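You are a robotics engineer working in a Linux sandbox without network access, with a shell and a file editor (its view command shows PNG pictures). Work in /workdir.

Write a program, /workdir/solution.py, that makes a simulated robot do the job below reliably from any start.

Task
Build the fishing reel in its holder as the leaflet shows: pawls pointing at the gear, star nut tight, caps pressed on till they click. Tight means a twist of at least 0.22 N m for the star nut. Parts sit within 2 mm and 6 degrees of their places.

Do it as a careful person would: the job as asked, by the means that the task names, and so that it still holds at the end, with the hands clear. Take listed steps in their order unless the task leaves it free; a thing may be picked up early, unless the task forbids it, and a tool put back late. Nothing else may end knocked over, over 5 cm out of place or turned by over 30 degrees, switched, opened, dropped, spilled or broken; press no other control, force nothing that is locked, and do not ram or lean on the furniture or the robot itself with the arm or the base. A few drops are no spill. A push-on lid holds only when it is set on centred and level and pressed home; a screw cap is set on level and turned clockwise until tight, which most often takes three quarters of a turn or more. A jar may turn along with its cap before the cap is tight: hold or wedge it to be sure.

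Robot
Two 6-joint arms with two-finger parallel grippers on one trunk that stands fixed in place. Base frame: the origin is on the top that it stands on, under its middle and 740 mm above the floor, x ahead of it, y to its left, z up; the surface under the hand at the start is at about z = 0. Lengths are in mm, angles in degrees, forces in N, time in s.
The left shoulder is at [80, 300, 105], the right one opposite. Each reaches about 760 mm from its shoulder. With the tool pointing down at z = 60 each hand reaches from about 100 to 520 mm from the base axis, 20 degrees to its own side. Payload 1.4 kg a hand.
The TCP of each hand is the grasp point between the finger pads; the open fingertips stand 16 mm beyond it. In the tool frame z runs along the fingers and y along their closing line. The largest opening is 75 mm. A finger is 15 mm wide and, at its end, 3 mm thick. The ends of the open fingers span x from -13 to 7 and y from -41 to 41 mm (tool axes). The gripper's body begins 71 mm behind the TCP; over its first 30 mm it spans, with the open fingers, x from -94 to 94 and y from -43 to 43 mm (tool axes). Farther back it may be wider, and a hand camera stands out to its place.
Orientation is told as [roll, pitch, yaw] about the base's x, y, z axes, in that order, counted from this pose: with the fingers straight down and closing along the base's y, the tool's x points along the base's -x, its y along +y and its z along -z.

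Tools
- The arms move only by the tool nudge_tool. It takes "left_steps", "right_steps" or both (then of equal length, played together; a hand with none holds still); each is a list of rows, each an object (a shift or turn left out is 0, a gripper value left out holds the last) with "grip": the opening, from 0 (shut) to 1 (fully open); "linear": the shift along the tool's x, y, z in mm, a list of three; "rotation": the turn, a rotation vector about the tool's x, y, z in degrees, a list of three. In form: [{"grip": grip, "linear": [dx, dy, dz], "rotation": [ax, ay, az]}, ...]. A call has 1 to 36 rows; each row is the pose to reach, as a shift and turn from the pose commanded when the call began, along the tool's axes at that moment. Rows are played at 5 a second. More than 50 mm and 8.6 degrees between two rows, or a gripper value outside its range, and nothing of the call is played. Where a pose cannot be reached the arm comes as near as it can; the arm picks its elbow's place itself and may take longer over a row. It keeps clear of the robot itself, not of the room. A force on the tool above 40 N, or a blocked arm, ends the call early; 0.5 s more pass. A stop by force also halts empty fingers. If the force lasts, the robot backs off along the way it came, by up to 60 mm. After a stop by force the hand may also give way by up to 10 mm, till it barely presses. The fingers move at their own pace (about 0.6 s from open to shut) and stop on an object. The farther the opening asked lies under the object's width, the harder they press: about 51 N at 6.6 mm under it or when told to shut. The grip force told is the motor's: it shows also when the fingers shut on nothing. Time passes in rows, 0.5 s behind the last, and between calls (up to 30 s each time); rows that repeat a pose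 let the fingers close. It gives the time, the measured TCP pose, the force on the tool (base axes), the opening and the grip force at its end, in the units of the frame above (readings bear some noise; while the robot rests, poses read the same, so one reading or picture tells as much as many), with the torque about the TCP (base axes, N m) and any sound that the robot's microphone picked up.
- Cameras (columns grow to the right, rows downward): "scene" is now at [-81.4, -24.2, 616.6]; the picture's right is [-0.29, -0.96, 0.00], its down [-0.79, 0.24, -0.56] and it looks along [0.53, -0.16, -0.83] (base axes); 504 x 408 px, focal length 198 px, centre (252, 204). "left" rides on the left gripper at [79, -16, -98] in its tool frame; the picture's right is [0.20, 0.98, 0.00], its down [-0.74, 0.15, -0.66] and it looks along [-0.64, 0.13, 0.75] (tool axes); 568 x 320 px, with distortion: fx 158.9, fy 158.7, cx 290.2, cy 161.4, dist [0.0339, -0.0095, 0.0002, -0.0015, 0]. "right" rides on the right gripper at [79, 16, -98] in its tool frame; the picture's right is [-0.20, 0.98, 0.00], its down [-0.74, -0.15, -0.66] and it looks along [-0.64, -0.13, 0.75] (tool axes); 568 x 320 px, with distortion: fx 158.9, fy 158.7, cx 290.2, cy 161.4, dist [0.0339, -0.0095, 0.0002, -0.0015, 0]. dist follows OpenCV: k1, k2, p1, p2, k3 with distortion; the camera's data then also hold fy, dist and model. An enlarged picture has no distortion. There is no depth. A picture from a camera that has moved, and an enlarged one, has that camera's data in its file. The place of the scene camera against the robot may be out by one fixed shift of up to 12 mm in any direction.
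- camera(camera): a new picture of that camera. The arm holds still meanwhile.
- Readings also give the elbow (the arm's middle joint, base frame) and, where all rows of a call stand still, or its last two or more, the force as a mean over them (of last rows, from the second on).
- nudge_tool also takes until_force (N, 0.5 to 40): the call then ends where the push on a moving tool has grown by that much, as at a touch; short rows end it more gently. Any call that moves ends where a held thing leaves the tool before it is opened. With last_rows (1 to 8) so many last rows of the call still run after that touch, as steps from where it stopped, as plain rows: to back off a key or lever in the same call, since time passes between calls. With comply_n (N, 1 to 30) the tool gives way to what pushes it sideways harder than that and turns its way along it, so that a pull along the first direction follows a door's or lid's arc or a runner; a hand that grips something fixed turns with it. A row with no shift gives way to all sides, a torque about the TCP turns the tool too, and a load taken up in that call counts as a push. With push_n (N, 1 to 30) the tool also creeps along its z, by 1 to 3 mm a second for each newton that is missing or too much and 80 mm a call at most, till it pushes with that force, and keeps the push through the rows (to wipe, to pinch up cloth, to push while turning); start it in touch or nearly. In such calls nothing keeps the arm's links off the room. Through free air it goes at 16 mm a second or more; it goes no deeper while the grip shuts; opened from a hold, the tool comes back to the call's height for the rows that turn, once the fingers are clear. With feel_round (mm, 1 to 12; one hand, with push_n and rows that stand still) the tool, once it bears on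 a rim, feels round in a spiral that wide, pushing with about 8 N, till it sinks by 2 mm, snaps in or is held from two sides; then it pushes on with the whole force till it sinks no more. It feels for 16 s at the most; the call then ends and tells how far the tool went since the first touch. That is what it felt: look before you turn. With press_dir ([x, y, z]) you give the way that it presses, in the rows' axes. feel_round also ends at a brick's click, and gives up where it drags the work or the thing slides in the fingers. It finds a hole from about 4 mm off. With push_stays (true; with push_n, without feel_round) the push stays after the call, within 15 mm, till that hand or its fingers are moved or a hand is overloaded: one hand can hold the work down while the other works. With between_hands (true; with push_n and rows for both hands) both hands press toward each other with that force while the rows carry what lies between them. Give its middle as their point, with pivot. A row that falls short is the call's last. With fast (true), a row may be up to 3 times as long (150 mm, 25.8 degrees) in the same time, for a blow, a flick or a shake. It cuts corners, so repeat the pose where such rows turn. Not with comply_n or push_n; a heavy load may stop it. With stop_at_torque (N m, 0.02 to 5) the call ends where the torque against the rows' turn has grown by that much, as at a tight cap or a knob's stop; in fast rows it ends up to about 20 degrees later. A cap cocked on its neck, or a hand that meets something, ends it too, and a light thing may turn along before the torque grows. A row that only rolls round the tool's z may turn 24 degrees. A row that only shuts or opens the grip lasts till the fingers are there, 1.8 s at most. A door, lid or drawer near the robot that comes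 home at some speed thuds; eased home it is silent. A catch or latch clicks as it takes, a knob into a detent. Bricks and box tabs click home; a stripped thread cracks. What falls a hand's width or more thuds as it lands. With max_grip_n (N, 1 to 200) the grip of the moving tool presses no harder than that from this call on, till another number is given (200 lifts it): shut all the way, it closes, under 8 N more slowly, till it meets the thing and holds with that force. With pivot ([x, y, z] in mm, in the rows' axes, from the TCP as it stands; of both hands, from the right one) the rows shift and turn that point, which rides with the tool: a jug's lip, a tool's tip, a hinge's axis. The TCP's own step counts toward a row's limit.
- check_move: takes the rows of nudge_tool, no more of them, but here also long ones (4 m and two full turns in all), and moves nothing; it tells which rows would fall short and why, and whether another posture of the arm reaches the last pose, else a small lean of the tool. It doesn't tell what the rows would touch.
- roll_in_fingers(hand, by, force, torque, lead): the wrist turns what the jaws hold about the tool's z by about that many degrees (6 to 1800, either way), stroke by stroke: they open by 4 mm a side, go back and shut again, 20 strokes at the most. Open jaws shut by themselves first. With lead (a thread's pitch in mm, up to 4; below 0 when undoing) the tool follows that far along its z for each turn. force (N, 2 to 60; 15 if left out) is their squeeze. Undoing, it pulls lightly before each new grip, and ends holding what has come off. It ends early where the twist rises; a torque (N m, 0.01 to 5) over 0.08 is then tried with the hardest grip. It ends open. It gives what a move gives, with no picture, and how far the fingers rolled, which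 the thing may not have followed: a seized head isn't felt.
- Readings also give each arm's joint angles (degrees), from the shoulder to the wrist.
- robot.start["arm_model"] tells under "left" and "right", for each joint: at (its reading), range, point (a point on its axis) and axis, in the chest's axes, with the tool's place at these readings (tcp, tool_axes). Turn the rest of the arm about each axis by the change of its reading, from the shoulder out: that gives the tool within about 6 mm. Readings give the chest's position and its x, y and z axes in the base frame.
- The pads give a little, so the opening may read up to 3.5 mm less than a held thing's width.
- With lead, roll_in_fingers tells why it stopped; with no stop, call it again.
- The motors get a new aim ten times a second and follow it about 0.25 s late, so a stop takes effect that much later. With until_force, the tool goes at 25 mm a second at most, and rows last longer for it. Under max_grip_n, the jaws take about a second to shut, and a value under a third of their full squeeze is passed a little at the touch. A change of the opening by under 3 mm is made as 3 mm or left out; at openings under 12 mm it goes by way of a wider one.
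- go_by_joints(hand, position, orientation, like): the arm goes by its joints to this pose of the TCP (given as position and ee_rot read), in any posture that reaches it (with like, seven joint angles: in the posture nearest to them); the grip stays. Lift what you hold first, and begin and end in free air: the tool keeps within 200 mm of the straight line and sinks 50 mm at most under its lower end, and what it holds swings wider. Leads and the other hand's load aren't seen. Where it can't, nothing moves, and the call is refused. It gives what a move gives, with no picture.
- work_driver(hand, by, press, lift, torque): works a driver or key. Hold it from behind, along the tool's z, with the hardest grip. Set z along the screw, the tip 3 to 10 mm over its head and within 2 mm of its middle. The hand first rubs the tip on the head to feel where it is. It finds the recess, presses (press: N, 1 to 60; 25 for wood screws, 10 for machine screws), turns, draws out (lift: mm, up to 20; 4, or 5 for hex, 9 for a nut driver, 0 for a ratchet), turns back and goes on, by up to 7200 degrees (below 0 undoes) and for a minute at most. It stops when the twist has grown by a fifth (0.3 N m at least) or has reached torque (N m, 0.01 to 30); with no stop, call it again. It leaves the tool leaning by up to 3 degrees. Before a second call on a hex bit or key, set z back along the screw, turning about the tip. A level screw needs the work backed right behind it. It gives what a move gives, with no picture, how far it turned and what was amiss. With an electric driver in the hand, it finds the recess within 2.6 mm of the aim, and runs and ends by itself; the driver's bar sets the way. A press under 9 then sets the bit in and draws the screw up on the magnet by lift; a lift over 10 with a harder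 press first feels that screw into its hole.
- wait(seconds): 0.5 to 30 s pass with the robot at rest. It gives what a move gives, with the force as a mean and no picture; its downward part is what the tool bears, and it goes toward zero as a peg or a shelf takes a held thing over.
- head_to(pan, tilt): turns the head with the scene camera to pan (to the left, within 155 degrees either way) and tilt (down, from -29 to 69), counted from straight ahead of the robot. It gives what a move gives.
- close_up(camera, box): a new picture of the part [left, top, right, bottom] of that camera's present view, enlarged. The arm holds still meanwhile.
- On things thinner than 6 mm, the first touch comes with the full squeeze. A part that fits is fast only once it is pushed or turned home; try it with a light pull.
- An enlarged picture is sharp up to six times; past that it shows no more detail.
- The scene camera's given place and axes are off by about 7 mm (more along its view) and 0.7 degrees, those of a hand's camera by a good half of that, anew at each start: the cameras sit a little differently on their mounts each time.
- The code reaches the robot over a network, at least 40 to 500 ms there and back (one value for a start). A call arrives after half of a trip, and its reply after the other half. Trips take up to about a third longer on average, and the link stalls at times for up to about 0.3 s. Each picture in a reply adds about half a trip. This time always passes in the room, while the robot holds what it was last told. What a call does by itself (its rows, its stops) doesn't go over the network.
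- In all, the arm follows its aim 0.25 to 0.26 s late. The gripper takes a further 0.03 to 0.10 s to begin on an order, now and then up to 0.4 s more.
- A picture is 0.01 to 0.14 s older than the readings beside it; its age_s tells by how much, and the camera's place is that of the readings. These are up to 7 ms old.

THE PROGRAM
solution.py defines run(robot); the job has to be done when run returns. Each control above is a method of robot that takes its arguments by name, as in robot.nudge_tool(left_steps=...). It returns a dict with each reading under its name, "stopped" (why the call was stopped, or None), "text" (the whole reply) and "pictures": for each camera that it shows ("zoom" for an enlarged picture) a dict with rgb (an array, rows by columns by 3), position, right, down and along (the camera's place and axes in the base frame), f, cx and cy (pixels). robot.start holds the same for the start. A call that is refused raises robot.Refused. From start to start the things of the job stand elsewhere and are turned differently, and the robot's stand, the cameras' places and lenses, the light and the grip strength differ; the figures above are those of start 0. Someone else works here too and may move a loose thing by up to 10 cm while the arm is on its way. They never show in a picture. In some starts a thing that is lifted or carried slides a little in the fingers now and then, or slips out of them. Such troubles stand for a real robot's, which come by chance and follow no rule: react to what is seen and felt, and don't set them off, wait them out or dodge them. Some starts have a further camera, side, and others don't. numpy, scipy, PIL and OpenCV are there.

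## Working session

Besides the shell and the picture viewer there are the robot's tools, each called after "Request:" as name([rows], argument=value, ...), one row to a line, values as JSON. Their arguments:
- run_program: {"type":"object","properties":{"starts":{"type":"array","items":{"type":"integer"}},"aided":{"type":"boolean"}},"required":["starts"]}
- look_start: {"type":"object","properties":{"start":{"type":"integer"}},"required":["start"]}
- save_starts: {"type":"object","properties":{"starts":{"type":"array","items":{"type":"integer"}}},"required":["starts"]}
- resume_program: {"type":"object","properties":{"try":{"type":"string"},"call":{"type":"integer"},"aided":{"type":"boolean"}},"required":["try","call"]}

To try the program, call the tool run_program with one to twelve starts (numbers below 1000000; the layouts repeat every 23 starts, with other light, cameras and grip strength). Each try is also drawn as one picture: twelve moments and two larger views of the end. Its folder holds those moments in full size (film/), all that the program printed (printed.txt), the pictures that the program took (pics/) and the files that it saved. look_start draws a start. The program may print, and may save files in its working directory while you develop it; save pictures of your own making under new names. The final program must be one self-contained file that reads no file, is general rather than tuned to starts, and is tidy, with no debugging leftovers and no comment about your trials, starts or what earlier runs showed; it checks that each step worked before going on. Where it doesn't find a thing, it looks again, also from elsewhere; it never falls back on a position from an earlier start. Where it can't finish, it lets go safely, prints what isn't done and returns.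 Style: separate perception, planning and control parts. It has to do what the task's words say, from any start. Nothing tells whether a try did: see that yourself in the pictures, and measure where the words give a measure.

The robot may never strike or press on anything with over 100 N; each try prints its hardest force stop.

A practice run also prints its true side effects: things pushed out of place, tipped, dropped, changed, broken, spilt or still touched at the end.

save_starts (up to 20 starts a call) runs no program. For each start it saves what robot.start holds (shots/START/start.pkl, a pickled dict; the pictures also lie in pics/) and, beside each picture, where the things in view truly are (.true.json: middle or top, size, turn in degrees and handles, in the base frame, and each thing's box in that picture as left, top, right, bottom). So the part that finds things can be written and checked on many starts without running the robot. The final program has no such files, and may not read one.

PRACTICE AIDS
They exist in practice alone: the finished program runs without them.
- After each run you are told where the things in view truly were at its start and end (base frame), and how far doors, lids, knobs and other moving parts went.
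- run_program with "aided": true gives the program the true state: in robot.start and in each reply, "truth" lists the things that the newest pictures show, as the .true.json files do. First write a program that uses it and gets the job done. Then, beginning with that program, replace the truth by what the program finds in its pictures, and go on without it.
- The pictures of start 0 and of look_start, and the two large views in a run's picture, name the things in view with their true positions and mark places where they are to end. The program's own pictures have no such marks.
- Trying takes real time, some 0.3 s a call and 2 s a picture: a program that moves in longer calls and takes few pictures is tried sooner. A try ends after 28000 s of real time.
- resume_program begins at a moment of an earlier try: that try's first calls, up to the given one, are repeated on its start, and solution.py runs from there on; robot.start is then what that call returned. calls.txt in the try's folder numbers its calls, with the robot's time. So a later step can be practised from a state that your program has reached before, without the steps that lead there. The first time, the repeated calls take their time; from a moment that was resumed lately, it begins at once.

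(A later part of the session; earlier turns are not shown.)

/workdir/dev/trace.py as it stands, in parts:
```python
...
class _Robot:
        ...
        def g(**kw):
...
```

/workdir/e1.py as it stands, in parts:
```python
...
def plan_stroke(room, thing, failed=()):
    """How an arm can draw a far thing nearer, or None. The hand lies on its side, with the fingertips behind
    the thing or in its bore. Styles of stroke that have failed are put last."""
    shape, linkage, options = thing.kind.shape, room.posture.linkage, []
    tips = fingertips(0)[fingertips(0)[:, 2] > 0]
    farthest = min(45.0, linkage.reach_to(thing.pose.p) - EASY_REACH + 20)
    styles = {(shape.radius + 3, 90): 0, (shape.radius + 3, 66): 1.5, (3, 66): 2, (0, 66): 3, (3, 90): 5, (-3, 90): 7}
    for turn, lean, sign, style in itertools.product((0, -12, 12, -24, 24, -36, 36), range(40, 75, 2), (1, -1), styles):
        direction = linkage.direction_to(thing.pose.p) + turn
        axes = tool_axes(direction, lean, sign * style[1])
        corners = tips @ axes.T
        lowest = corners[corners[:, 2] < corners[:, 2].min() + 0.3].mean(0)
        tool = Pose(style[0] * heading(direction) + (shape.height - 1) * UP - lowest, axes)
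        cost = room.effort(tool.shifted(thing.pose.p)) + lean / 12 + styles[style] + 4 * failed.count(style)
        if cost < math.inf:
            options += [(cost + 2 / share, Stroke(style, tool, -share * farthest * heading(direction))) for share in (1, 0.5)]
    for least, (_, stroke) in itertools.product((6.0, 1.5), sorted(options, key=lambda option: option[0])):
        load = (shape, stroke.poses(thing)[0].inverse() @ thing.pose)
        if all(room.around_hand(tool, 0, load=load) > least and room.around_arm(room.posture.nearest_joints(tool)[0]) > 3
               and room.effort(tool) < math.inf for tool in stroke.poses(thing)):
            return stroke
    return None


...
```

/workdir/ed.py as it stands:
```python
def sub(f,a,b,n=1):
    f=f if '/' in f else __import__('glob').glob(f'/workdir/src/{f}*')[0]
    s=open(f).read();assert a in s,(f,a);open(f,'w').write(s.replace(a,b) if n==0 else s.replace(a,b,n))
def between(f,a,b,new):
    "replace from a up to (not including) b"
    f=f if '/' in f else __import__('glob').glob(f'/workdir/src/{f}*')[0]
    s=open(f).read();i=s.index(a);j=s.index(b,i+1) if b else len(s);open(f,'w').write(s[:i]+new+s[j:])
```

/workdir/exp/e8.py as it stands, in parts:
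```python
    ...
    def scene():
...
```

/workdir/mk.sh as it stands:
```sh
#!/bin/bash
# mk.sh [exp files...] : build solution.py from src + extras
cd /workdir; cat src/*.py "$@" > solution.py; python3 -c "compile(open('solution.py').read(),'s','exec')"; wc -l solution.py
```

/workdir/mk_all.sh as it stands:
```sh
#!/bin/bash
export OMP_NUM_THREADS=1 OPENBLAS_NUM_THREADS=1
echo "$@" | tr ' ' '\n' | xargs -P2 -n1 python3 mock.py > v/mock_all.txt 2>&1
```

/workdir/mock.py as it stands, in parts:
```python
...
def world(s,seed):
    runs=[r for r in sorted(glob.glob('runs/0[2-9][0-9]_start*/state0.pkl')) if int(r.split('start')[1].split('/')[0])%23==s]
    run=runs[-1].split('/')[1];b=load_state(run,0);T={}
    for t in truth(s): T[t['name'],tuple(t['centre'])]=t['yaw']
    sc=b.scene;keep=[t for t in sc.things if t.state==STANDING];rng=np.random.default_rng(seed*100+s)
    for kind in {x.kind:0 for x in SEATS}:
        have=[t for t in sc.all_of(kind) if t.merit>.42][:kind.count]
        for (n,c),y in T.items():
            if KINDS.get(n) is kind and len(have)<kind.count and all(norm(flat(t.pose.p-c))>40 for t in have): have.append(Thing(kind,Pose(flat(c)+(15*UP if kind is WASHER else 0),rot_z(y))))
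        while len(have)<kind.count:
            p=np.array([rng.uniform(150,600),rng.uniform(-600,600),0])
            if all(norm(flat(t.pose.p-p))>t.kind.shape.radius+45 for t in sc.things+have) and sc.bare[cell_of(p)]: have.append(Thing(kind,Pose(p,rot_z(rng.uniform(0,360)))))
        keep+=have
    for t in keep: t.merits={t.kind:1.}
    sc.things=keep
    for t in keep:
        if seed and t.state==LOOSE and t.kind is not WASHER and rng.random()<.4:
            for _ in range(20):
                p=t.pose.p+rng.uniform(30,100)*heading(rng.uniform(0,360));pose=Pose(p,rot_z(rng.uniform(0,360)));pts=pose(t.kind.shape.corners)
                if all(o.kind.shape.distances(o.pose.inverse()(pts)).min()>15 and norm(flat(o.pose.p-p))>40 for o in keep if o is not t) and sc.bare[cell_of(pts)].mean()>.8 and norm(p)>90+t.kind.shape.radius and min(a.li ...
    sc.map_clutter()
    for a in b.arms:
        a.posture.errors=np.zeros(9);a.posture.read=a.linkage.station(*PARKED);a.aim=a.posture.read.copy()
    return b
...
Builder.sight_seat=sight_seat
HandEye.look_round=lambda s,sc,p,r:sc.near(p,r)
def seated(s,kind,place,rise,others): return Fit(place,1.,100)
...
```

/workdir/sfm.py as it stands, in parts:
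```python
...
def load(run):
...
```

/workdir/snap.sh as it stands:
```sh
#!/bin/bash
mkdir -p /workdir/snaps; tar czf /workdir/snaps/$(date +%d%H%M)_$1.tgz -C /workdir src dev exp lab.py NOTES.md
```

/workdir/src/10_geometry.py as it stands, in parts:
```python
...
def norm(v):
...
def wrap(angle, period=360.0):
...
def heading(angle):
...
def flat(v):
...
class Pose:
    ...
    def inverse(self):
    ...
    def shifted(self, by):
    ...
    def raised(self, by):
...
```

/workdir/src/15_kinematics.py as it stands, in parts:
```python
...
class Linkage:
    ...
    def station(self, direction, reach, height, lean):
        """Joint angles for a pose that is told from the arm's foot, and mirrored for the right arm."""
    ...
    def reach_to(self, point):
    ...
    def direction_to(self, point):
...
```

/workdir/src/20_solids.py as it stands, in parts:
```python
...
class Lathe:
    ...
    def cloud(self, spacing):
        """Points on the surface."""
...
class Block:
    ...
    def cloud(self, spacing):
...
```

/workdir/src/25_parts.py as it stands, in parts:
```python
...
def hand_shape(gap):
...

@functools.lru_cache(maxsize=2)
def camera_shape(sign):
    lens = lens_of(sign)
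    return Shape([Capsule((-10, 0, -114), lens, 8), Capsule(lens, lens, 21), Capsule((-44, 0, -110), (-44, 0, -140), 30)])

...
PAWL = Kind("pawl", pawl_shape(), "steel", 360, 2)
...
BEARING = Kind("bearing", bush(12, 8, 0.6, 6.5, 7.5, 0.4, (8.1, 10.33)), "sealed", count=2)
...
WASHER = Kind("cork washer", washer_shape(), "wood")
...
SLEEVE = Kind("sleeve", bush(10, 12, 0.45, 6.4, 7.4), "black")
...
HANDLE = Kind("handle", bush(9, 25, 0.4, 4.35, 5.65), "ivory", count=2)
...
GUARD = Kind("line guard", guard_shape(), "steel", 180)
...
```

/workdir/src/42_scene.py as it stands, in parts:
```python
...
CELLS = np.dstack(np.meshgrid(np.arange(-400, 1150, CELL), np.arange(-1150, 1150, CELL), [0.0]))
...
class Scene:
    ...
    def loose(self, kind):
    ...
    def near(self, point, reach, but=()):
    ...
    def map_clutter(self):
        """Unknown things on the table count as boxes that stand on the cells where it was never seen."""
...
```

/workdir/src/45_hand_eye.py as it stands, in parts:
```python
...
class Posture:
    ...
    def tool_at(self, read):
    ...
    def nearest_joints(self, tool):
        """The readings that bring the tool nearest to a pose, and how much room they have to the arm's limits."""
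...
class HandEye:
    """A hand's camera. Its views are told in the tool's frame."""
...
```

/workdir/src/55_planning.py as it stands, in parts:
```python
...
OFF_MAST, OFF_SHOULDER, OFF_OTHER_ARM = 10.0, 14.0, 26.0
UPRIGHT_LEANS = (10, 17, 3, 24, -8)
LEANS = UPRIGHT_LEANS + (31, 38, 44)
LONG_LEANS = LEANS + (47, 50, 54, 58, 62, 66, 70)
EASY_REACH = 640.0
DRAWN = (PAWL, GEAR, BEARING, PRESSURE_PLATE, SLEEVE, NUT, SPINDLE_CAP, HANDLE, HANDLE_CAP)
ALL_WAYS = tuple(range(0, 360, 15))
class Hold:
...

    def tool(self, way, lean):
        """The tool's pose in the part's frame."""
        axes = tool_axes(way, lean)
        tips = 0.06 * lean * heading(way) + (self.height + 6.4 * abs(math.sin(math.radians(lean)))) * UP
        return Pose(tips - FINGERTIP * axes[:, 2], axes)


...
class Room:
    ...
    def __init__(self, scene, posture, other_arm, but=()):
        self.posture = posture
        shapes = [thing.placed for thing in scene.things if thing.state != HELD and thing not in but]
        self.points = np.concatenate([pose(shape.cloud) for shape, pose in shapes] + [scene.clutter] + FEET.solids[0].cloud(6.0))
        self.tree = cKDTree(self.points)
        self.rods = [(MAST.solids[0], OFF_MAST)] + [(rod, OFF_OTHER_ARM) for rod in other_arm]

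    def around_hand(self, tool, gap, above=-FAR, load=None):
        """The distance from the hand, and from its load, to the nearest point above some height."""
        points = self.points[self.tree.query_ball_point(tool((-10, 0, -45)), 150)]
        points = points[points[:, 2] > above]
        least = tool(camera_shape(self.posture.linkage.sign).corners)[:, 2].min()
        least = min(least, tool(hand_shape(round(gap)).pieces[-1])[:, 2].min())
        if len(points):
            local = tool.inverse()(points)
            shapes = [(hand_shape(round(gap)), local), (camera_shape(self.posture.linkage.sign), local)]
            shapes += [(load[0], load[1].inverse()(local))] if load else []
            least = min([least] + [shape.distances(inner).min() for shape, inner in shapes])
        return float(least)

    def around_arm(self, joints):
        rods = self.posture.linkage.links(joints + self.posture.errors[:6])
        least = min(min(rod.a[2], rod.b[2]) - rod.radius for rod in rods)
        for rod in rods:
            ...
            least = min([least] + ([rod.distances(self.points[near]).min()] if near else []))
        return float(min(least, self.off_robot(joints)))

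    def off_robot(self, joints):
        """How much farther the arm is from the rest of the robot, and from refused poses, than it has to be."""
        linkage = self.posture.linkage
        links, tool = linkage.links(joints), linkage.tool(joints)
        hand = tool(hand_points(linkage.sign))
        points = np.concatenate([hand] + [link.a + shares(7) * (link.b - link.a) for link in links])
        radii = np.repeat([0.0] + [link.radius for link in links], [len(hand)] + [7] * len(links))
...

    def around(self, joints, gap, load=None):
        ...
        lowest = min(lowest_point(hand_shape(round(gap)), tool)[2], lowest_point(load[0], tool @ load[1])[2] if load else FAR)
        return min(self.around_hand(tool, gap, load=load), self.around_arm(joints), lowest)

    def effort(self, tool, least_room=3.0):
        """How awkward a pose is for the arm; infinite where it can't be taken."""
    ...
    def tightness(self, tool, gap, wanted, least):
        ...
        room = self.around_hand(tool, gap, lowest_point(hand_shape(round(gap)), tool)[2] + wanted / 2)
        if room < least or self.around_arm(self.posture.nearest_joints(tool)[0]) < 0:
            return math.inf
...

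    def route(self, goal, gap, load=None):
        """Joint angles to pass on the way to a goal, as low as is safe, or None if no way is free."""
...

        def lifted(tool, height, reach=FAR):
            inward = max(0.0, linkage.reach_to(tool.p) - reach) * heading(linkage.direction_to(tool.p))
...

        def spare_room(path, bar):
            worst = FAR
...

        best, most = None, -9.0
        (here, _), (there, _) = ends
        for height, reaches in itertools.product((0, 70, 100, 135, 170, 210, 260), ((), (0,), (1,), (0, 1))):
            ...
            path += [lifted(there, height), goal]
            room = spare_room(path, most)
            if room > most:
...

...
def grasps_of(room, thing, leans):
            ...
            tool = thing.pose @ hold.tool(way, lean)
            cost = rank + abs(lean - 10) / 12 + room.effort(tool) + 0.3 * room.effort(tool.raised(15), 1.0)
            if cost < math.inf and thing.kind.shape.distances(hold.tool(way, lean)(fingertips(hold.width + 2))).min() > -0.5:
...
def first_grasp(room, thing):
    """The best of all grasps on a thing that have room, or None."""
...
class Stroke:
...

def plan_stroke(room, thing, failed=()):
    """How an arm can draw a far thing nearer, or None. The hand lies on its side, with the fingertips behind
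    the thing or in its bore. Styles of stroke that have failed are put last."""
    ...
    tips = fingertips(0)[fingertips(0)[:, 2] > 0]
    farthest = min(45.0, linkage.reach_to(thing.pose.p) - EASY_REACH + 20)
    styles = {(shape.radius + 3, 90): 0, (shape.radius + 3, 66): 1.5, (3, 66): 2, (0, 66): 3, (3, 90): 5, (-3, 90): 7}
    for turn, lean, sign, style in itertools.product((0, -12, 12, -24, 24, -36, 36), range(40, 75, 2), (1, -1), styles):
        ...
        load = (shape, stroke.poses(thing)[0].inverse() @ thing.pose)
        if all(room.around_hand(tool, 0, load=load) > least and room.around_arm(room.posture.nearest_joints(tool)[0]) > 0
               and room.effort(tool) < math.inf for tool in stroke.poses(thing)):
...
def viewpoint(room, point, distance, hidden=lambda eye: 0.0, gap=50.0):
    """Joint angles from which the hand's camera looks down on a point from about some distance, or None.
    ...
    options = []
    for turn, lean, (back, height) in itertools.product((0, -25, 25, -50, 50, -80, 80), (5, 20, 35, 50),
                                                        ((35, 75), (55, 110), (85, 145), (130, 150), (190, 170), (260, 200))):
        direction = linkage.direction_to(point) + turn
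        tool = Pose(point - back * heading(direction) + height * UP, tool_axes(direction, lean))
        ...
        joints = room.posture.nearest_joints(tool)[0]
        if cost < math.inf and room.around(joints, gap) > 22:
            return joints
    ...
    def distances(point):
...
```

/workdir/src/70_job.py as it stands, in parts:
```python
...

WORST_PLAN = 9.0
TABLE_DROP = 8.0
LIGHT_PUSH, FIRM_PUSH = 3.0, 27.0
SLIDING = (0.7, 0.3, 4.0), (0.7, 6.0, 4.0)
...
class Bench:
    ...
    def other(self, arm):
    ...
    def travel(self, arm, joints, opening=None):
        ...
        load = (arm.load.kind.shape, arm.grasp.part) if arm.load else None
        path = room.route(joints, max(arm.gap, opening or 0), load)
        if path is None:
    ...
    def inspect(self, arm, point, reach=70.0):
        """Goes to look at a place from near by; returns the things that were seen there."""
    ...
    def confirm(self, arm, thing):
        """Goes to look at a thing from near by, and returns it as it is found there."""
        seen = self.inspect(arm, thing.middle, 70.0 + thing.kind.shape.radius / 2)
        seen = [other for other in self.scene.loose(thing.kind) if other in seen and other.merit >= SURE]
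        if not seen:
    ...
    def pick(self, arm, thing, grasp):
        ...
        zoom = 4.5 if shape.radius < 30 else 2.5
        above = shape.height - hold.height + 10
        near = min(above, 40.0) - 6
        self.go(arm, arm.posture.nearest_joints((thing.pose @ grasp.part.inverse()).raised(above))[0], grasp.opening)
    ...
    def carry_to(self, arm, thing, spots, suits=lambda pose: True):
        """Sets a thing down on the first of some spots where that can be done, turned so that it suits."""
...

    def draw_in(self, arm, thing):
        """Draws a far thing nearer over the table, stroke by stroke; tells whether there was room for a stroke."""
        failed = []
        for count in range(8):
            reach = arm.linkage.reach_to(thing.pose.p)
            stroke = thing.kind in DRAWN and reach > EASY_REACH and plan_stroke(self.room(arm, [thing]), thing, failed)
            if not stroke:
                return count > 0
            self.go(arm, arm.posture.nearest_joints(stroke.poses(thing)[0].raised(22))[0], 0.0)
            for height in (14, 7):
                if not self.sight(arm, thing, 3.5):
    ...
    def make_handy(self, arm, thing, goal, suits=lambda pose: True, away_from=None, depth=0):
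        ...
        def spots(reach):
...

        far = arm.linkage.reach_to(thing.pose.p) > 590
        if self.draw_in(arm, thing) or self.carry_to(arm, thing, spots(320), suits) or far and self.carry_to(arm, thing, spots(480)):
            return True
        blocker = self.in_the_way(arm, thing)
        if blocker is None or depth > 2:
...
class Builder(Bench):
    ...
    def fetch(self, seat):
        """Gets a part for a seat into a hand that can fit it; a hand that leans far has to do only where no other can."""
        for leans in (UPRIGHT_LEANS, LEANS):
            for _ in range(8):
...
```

```bash
cd /workdir && python3 - <<'EOF'
from ed import *
sub('25','''@functools.lru_cache(maxsize=2)
def hand_points(sign):
    return np.concatenate([hand_shape(50).cloud[::19], hand_shape(50).corners[-16:], camera_shape(sign).cloud[::2]])
''','''@functools.lru_cache(maxsize=32)
def hand_points(sign, gap):
    return np.concatenate([hand_shape(gap).cloud[::19], hand_shape(gap).corners[-16:], camera_shape(sign).cloud[::2]])
''')
sub('55',"[(rod, OFF_OTHER_ARM) for rod in other_arm]","[(other_arm[0], OFF_SHOULDER)]\n        self.rods += [(rod, OFF_OTHER_ARM) for rod in other_arm[1:]]")
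sub('55',"        return float(min(least, self.off_robot(joints)))","        return float(least)")
sub('55','''    def off_robot(self, joints):''','''    def off_robot(self, joints, gap=30.0, load=None):''')
sub('55','''        hand = tool(hand_points(linkage.sign))
''','''        hand = tool(hand_points(linkage.sign, 10 * round(gap / 10)))
        if load:
            hand = np.concatenate([hand, (tool @ load[1])(load[0].corners[::3])])
''')
sub('55',"self.around_arm(joints), lowest)","self.around_arm(joints), self.off_robot(joints, gap, load), lowest)")
sub('55',"self.around_arm(self.posture.nearest_joints(tool)[0]) < 0:","self.around_arm(self.posture.nearest_joints(tool)[0]) < 3:")
sub('55',"room.around_arm(room.posture.nearest_joints(tool)[0]) > 0","room.around_arm(room.posture.nearest_joints(tool)[0]) > 3")
between('55','        def lifted(tool','        def spare_room','''        def leaving(joints, height, drawn_in):
            tool = self.posture.tool_at(joints)
            lifted = tool.raised(max(0.0, height - tool.p[2]))
            inward = max(0.0, linkage.reach_to(tool.p) - 220) * heading(linkage.direction_to(tool.p))
            way = [joints] + [self.posture.nearest_joints(pose)[0] for pose in (lifted, lifted.shifted(-inward))[:1 + (drawn_in == 1)]]
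            return way + [linkage.station(joints[0] * linkage.sign, 175, max(height, 205), 26)] * (drawn_in == 2)

''')
between('55','        (here, _), (there, _) = ends','            room = spare_room(path, most)','''        for tucked, height, *drawn_in in itertools.product((False, True), (0, 70, 100, 135, 170, 210, 260), range(3), range(3)):
            if tucked != (2 in drawn_in):
                continue
            path = leaving(start, height, drawn_in[0]) + leaving(goal, height, drawn_in[1])[::-1]
''')
sub('55','''    def tool(self, way, lean):''','''    def clearance(self, kind):
        """How far above its grip the hand is clear of the part."""
        return kind.shape.height - self.height + 10

    def tool(self, way, lean):''')
sub('55',"0.3 * room.effort(tool.raised(15), 1.0)","0.3 * room.effort(tool.raised(hold.clearance(thing.kind)), 0.5)")
sub('70',"        above = shape.height - hold.height + 10\n","        above = hold.clearance(thing.kind)\n")
between('55','    for turn, lean, (back, height) in itertools.product((0, -25','        direction = linkage.direction_to(point) + turn','''    offsets = (35, 75), (55, 110), (85, 145), (130, 150), (190, 170), (260, 200)
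    for turn, lean, (back, height) in itertools.product((0, -25, 25, -50, 50, -80, 80, -110, 110), (5, 20, 35, 50), offsets):
''')
sub('55','''        if cost < math.inf and room.around(joints, gap) > 22:''','''        if cost < math.inf and min(room.around_hand(tool, gap), room.around_arm(joints), 12 + room.off_robot(joints, gap)) > 22:''')
sub('55','''def plan_stroke(room, thing, failed=()):
    """How an arm can draw a far thing nearer, or None.''','''def plan_stroke(room, thing, farthest=45.0, failed=()):
    """How an arm can draw a far thing nearer, or None.''')
sub('55',"    farthest = min(45.0, linkage.reach_to(thing.pose.p) - EASY_REACH + 20)\n","")
sub('55',"EASY_REACH = 640.0\n","")
sub('70',"WORST_PLAN = 9.0\n","WORST_PLAN = 9.0\nEASY_REACH, SHORTEST_STROKE_REACH = 640.0, 450.0\n")
sub('70','''    def draw_in(self, arm, thing):
        """Draws a far thing nearer over the table, stroke by stroke; tells whether there was room for a stroke."""''','''    def draw_in(self, arm, thing, within):
        """Draws a thing over the table to within some reach, stroke by stroke; tells whether there was a stroke."""''')
sub('70',"            stroke = thing.kind in DRAWN and reach > EASY_REACH and plan_stroke(self.room(arm, [thing]), thing, failed)","""            length = min(reach - within + 20, 45.0)
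            stroke = thing.kind in DRAWN and reach > within and plan_stroke(self.room(arm, [thing]), thing, length, failed)""")
sub('70','''        far = arm.linkage.reach_to(thing.pose.p) > 590
        if self.draw_in(arm, thing) or self.carry_to(arm, thing, spots(320), suits) or far and self.carry_to(arm, thing, spots(480)):
            return True
''','''        reach = arm.linkage.reach_to(thing.pose.p)
        if (self.draw_in(arm, thing, EASY_REACH) or self.carry_to(arm, thing, spots(320), suits)
                or reach > 590 and self.carry_to(arm, thing, spots(480))
                or first_grasp(self.room(arm), thing) is None and self.draw_in(arm, thing, max(reach - 25, SHORTEST_STROKE_REACH))):
            return True
''')
sub('70','''        seen = self.inspect(arm, thing.middle, 70.0 + thing.kind.shape.radius / 2)
''','''        reach = 70.0 + thing.kind.shape.radius / 2
        seen = self.inspect(arm if viewpoint(self.room(arm), thing.middle, reach) is not None else self.other(arm), thing.middle, reach)
''')
EOF
cat > t73.py <<'EOF'
from mock import *
for s,kind in((15,BEARING),(13,SLEEVE),(3,HANDLE),(17,GUARD),(20,GUARD),(14,PAWL)):
    b=world(s,0);ST.update(b=b,t=0)
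    for t in b.scene.loose(kind):
      for a in b.arms:
        room=b.room(a);g=first_grasp(room,t);v=viewpoint(room,t.middle,75)
        sys.stdout.write(f"{s} {t.pose.p.round()} {a.side} r {a.linkage.reach_to(t.pose.p):.0f} grasp {g and (g.lean,int(wrap(g.way+t.pose.yaw-a.linkage.direction_to(t.pose.p))))} view {v is not None} near {[(x.kind.name,int(x.kind.shape.distances(x.pose.inverse()(t.pose.p[None])).min())) for x in b.scene.near(t.pose.p,50,[t])]} clutter {int(np.min(np.linalg.norm(b.scene.clutter-t.pose.p,axis=1),initial=999))}\n")
EOF
python3 t73.py
```

```text
15 [589. 338.   0.] left r 531 grasp None view True near [] clutter 28
15 [589. 338.   0.] right r 829 grasp None view True near [] clutter 28
15 [158. 467.   0.] left r 194 grasp (10, 35) view True near [] clutter 252
15 [158. 467.   0.] right r 773 grasp None view True near [] clutter 252
13 [   7. -219.    0.] left r 522 grasp (44, 5) view True near [] clutter 316
13 [   7. -219.    0.] right r 96 grasp None view False near [] clutter 316
3 [ 455. -387.    0.] left r 792 grasp None view True near [('washer rest', 26)] clutter 246
3 [ 455. -387.    0.] right r 404 grasp (10, -2) view True near [('washer rest', 26)] clutter 246
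3 [ 182. -267.    0.] left r 580 grasp (44, 2) view True near [('holder', 17)] clutter 532
3 [ 182. -267.    0.] right r 126 grasp (-8, -45) view False near [('holder', 17)] clutter 532
17 [ 145. -199.    0.] left r 506 grasp (38, -24) view True near [] clutter 692
17 [ 145. -199.    0.] right r 132 grasp (-8, -65) view True near [] clutter 692
20 [ 169. -226.    0.] left r 537 grasp (31, -58) view True near [] clutter 720
20 [ 169. -226.    0.] right r 132 grasp (10, -80) view True near [] clutter 720
14 [109. -99.   0.] left r 402 grasp (10, -40) view True near [] clutter 798
14 [109. -99.   0.] right r 207 grasp (10, -20) view True near [] clutter 798
14 [ 156. -248.    0.] left r 556 grasp (24, 21) view True near [] clutter 655
14 [ 156. -248.    0.] right r 109 grasp (-8, -51) view False near [] clutter 655
```

```bash
cd /workdir && python3 - <<'EOF'
from ed import *
sub('./mock.py',"HandEye.look_round=lambda s,sc,p,r:sc.near(p,r)","""def lr(s,sc,p,r):
    m=np.linalg.norm(CELLS-p,axis=2)<r+50
    for c in ST['boxes']: m&=np.linalg.norm(CELLS-flat(c),axis=2)>60
    sc.bare|=m;sc.map_clutter();return sc.near(p,r)
HandEye.look_round=lr""")
sub('./mock.py',"    sc=b.scene;keep=","    ST['boxes']=[c for n,c in T if 'box' in n];sc=b.scene;keep=")
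EOF
nohup ./mk_all.sh 2 13 12 3 7 9 14 15 17 20 0 4 10 11 16 18 19 21 22 5 8 > /dev/null 2>&1 &
sleep 5; cd /workdir; for s in 2 17; do n=$(grep -n "slipped" runs/027_start$s/trace.txt | head -1 | cut -d: -f1); head -$n runs/027_start$s/trace.txt | sed -E 's/\[ +/[/g; s/ +/ /g' | tail -17 | cut -c1-170; echo; done
```

```text
 615.8 follow #112 pawl ok 0.64 138 tool [-0.2 -0.2 -0. ] [0.1 -0.1 0.1] thing [0.1 0.1] -0.10
 617.0 slide [-0.2 -0. -7.6] miss [-0.7 0.3 1.8] 0.30 F [-0.2 0.2 0.1] tip z 8.79
 618.6 slide [0.7 -0.3 -11.3] miss [0.7 -0.4 4.7] 0.30 F [1.8 0.9 5.9] tip z 2.16
 618.6 felt 2.15
 619.5 slide [-1.6 -0.8 2.8] miss [0.2 -0.3 -2.5] 0.10 F [-2.7 -0.5 0. ] tip z 0.51
 620.5 slide [-0.1 0.3 2.5] miss [0.1 0.3 -0.5] 0.10 F [-3.3 -0.8 -0.1] tip z 2.51
 620.5 TRUTH check pawl (544.0, 454.0, 5.0) -112.00
 621.9 closed 13.10 51.00
 621.9 TRUTH check pawl (543.0, 454.0, 16.0) -112.00
 623.3 slide [0. 0. 12.] miss [-0.6 -0.5 -0.8] 0.20 F [-4.1 -1.1 -0.5] load z 11.18
 623.3 held #113 pawl 0.63 gap 13.10 d [-0.6 0.1 1. ] [0.5 0.4 0. ] wide 0.68
 623.3 SET_DOWN left [440. 240. 0.]
 623.3 travel left [[539, 454, 70], [435, 241, 69], [435, 241, 38]]
 623.3 TRUTH check pawl (567.0, 460.0, 5.0) -15.00 tilt 180
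 626.3 TEXT stopped in row 6 (left hand): the held thing left the tool; the commanded pose is now the measured one
 626.3 STOPPED stopped in row 6 (left hand): the held thing left the tool; the commanded pose is now the measured one
 626.3 PRINT once more: the pawl slipped out of the fingers

 169.6 TRUTH check pawl (78.0, -114.0, 5.0) -97.00
 171.2 closed 13.10 54.40
 171.2 TRUTH check pawl (78.0, -114.0, 15.0) -97.00
 172.7 slide [0. 0. 12.] miss [0.1 0.5 -1.1] 0.00 F [0.3 0.7 -1.6] load z 10.92
 172.7 held #34 pawl 0.61 gap 13.10 d [0.4 -0.1 0.6] [0.1 1. 0.5] wide 0.64
 172.7 travel right [[276, -260, 150], [436, -232, 150]]
 172.7 TRUTH check pawl (433.0, -231.0, 137.0) 134.00 tilt 3
 180.6 held #35 pawl 0.62 gap 13.10 d [0. -0.2 0.1] [0.1 0.1 0.8] wide 0.67
 180.6 follow #36 holder ok 0.75 380 tool [0.1 0.2 3. ] [0.3 -0.1 -0.1] thing [-0. 0.] 0.10
 180.6 follow #37 back plate ok 0.69 789 tool [0.2 -0.2 -0.5] [0. 0.1 -0. ] thing [0.2 -0.3] -0.00
 180.6 follow #38 back plate ok 0.76 299 tool [0.2 -0.2 -0.1] [0.1 0.1 -0. ] thing [-0. -0.3] 0.00
 180.6 TRUTH check pawl (422.0, -232.0, 126.0) 135.00 tilt 1
 183.2 slide [-9.5 -1. -8.9] miss [-1.3 -0. -1.5] 0.30 F [-0.3 0.3 -0.4] load z 122.50
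 183.2 TRUTH check pawl (422.0, -231.0, 29.0) 142.00
 185.3 TEXT stopped in row 8 (right hand): the held thing left the tool; the commanded pose is now the measured one
 185.3 STOPPED stopped in row 8 (right hand): the held thing left the tool; the commanded pose is now the measured one
 185.3 PRINT once more: the pawl slipped out of the fingers
```

```bash
cd /workdir && sleep 575; cut -c1-250 v/mock_all.txt
```

```text
13 FAIL the sleeve isn't fitted holder r [324, 558] grips 0 down pawl hi [] {'PRINT Once more: no free way for the arm': 3, "PRINT Once more: the sleeve can't be brought to its place": 9} cpu 61
2 OK holder r [264, 517] grips 13 down pawl spool beari hi [] {'SHORT     settle': 1} cpu 70
12 OK holder r [315, 608] grips 11 down back  pawl gear beari beari hi []  cpu 68
3 OK holder r [532, 251] grips 11 down pawl beari star  line  hi []  cpu 72
7 OK holder r [324, 552] grips 11 down back  pawl gear hi [] {'PRINT Once more: no free way for the arm': 1} cpu 67
9 OK holder r [329, 553] grips 11 down pawl gear beari hi []  cpu 58
14 OK holder r [612, 351] grips 11 down pawl cork  press hi []  cpu 50
15 OK holder r [611, 352] grips 11 down pawl pawl beari beari spind handl hi []  cpu 75
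17 OK holder r [614, 355] grips 13 down pawl cork  sleev star  spind handl handl handl line  hi []  cpu 75
20 OK holder r [612, 353] grips 11 down gear spind hi []  cpu 53
0 OK holder r [612, 352] grips 11 down spool cork  sleev spind handl hi []  cpu 62
4 OK holder r [325, 549] grips 11 down back  pawl star  spind handl hi []  cpu 58
10 OK holder r [306, 610] grips 13 down pawl gear beari handl line  hi []  cpu 52
11 OK holder r [325, 552] grips 11 down pawl beari beari press handl hi []  cpu 63
16 OK holder r [301, 614] grips 13 down pawl gear beari line  hi []  cpu 52
18 OK holder r [617, 355] grips 11 down star  spind handl handl hi []  cpu 58
19 OK holder r [303, 613] grips 13 down pawl beari hi []  cpu 54
21 OK holder r [530, 255] grips 11 down gear line  hi [] {'SHORT       settle': 1} cpu 62
```

```bash
cd /workdir; tail -n +19 v/mock_all.txt | cut -c1-250; sed -n '/== sleeve/,$p' v/mock13.txt | head -12; grep -B4 -A3 "no free" v/mock7.txt; grep -B2 SHORT v/mock2.txt v/mock21.txt; grep -B1 -A1 "set_down.*cork" v/mock{0,14,17}.txt
```

```text
22 OK holder r [289, 476] grips 11 down pawl handl line  hi [] {'SHORT      settle': 1} cpu 72
5 OK holder r [610, 357] grips 11 down press star  spind line  hi []  cpu 56
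8 OK holder r [530, 256] grips 11 down star  line  hi [] {'SHORT       settle': 1} cpu 67
== sleeve
 pick l sleeve [   7. -219.] r 522 lean 44
  PRINT Once more: no free way for the arm
 pick l sleeve [   7. -219.] r 522 lean 38
  PRINT Once more: no free way for the arm
 pick l sleeve [   7. -219.] r 522 lean 44
  PRINT Once more: no free way for the arm
 stroke sleeve 96 False
 stroke sleeve 96 False
  PRINT Once more: the sleeve can't be brought to its place
 stroke sleeve 96 False
 stroke sleeve 96 False
== star nut
 pick l star nut [ 221. -220.] r 544 lean 24
== spindle cap
 pick l spindle cap [  90. -181.] r 481 lean 10
  PRINT Once more: no free way for the arm
 pick l spindle cap [  90. -181.] r 481 lean 10
== handle
 pick l handle [326. 298.] r 265 lean 3
v/mock2.txt- set_down [200. -60.] pawl
v/mock2.txt- pick l pawl [200. -60.] r 386 lean 17
v/mock2.txt:  SHORT 4 [314. 192. 144.] settle
--
v/mock21.txt-== pawl
v/mock21.txt- pick l pawl [349. 196.] r 306 lean 17
v/mock21.txt:  SHORT 13 [ 285. -142.  144.] settle
v/mock0.txt- pick r cork washer [ 634. -281.] r 574 lean 31
v/mock0.txt: set_down [ 250. -120.] cork washer
v/mock0.txt- pick r cork washer [ 250. -120.] r 261 lean 10
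--
v/mock14.txt- pick r cork washer [ 655. -232.] r 599 lean 31
v/mock14.txt: set_down [ 250. -120.] cork washer
v/mock14.txt- pick r cork washer [ 250. -120.] r 261 lean 10
--
v/mock17.txt- pick r cork washer [ 625. -220.] r 570 lean 31
v/mock17.txt: set_down [ 260. -120.] cork washer
v/mock17.txt- pick r cork washer [ 260. -120.] r 269 lean 10
```

```bash
cd /workdir && python3 - <<'EOF'
from ed import *
sub('70',"room.route(joints, max(arm.gap, opening or 0), load)","room.route(joints, arm.gap if opening is None else opening, load)")
sub('70',"        for leans in (UPRIGHT_LEANS, LEANS):","        for leans in (LEANS,) if seat.kind is WASHER else (UPRIGHT_LEANS, LEANS):")
EOF
timeout 500 ./mk_all.sh 13 7 14 9; cut -c1-250 v/mock_all.txt; ./mk.sh dev/trace.py; python3 -c "import solution"; ./snap.sh ctx9b
```

```text
13 FAIL the sleeve isn't fitted holder r [324, 558] grips 0 down pawl hi [] {'PRINT Once more: no free way for the arm': 3, "PRINT Once more: the sleeve can't be brought to its place": 9} cpu 59
7 OK holder r [324, 552] grips 11 down back  pawl gear hi []  cpu 62
14 OK holder r [612, 351] grips 11 down pawl press hi ['cork washer31']  cpu 44
9 OK holder r [329, 553] grips 11 down pawl gear beari hi []  cpu 55
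2985 solution.py
```

```bash
cd /workdir && ls && wc -l src/*.py && ls runs | tail -20
```

```text
dev
dig.py
dimfit.py
e1.py
e2.py
ed.py
exp
ins.py
lab.py
mk.sh
mk_all.sh
mock.py
mont.py
pics
pm.py
rect.py
res.py
runs
sfm.py
shots
show.py
snap.sh
snaps
solution.py
src
start0
survey.py
t1.py
t10.py
t11.py
t12.py
t13.py
t2.py
t20.py
t21.py
t22.py
t23.py
t24.py
t25.py
t26.py
t27.py
t28.py
t3.py
t30.py
t31.py
t32.py
t33.py
t34.py
t4.py
t40.py
t41.py
t42.py
t5.py
t50.py
t51.py
t52.py
t6.py
t60.py
t7.py
t70.py
t71.py
t72.py
t73.py
t8.py
t9.py
tr.sh
trace.txt
v
    16 src/00_head.py
   122 src/10_geometry.py
    89 src/15_kinematics.py
   271 src/20_solids.py
   192 src/25_parts.py
   275 src/30_vision.py
    43 src/35_cameras.py
   238 src/40_finding.py
   151 src/42_scene.py
   215 src/45_hand_eye.py
   385 src/55_planning.py
   215 src/60_control.py
   631 src/70_job.py
  2843 total
026_start18
026_start20
026_start4
026_start7
026_start9
027_start0
027_start1
027_start12
027_start13
027_start15
027_start17
027_start2
027_start4
027_start5
027_start6
027_start7
027_start9
028_start1
029_start21
029_start22
```

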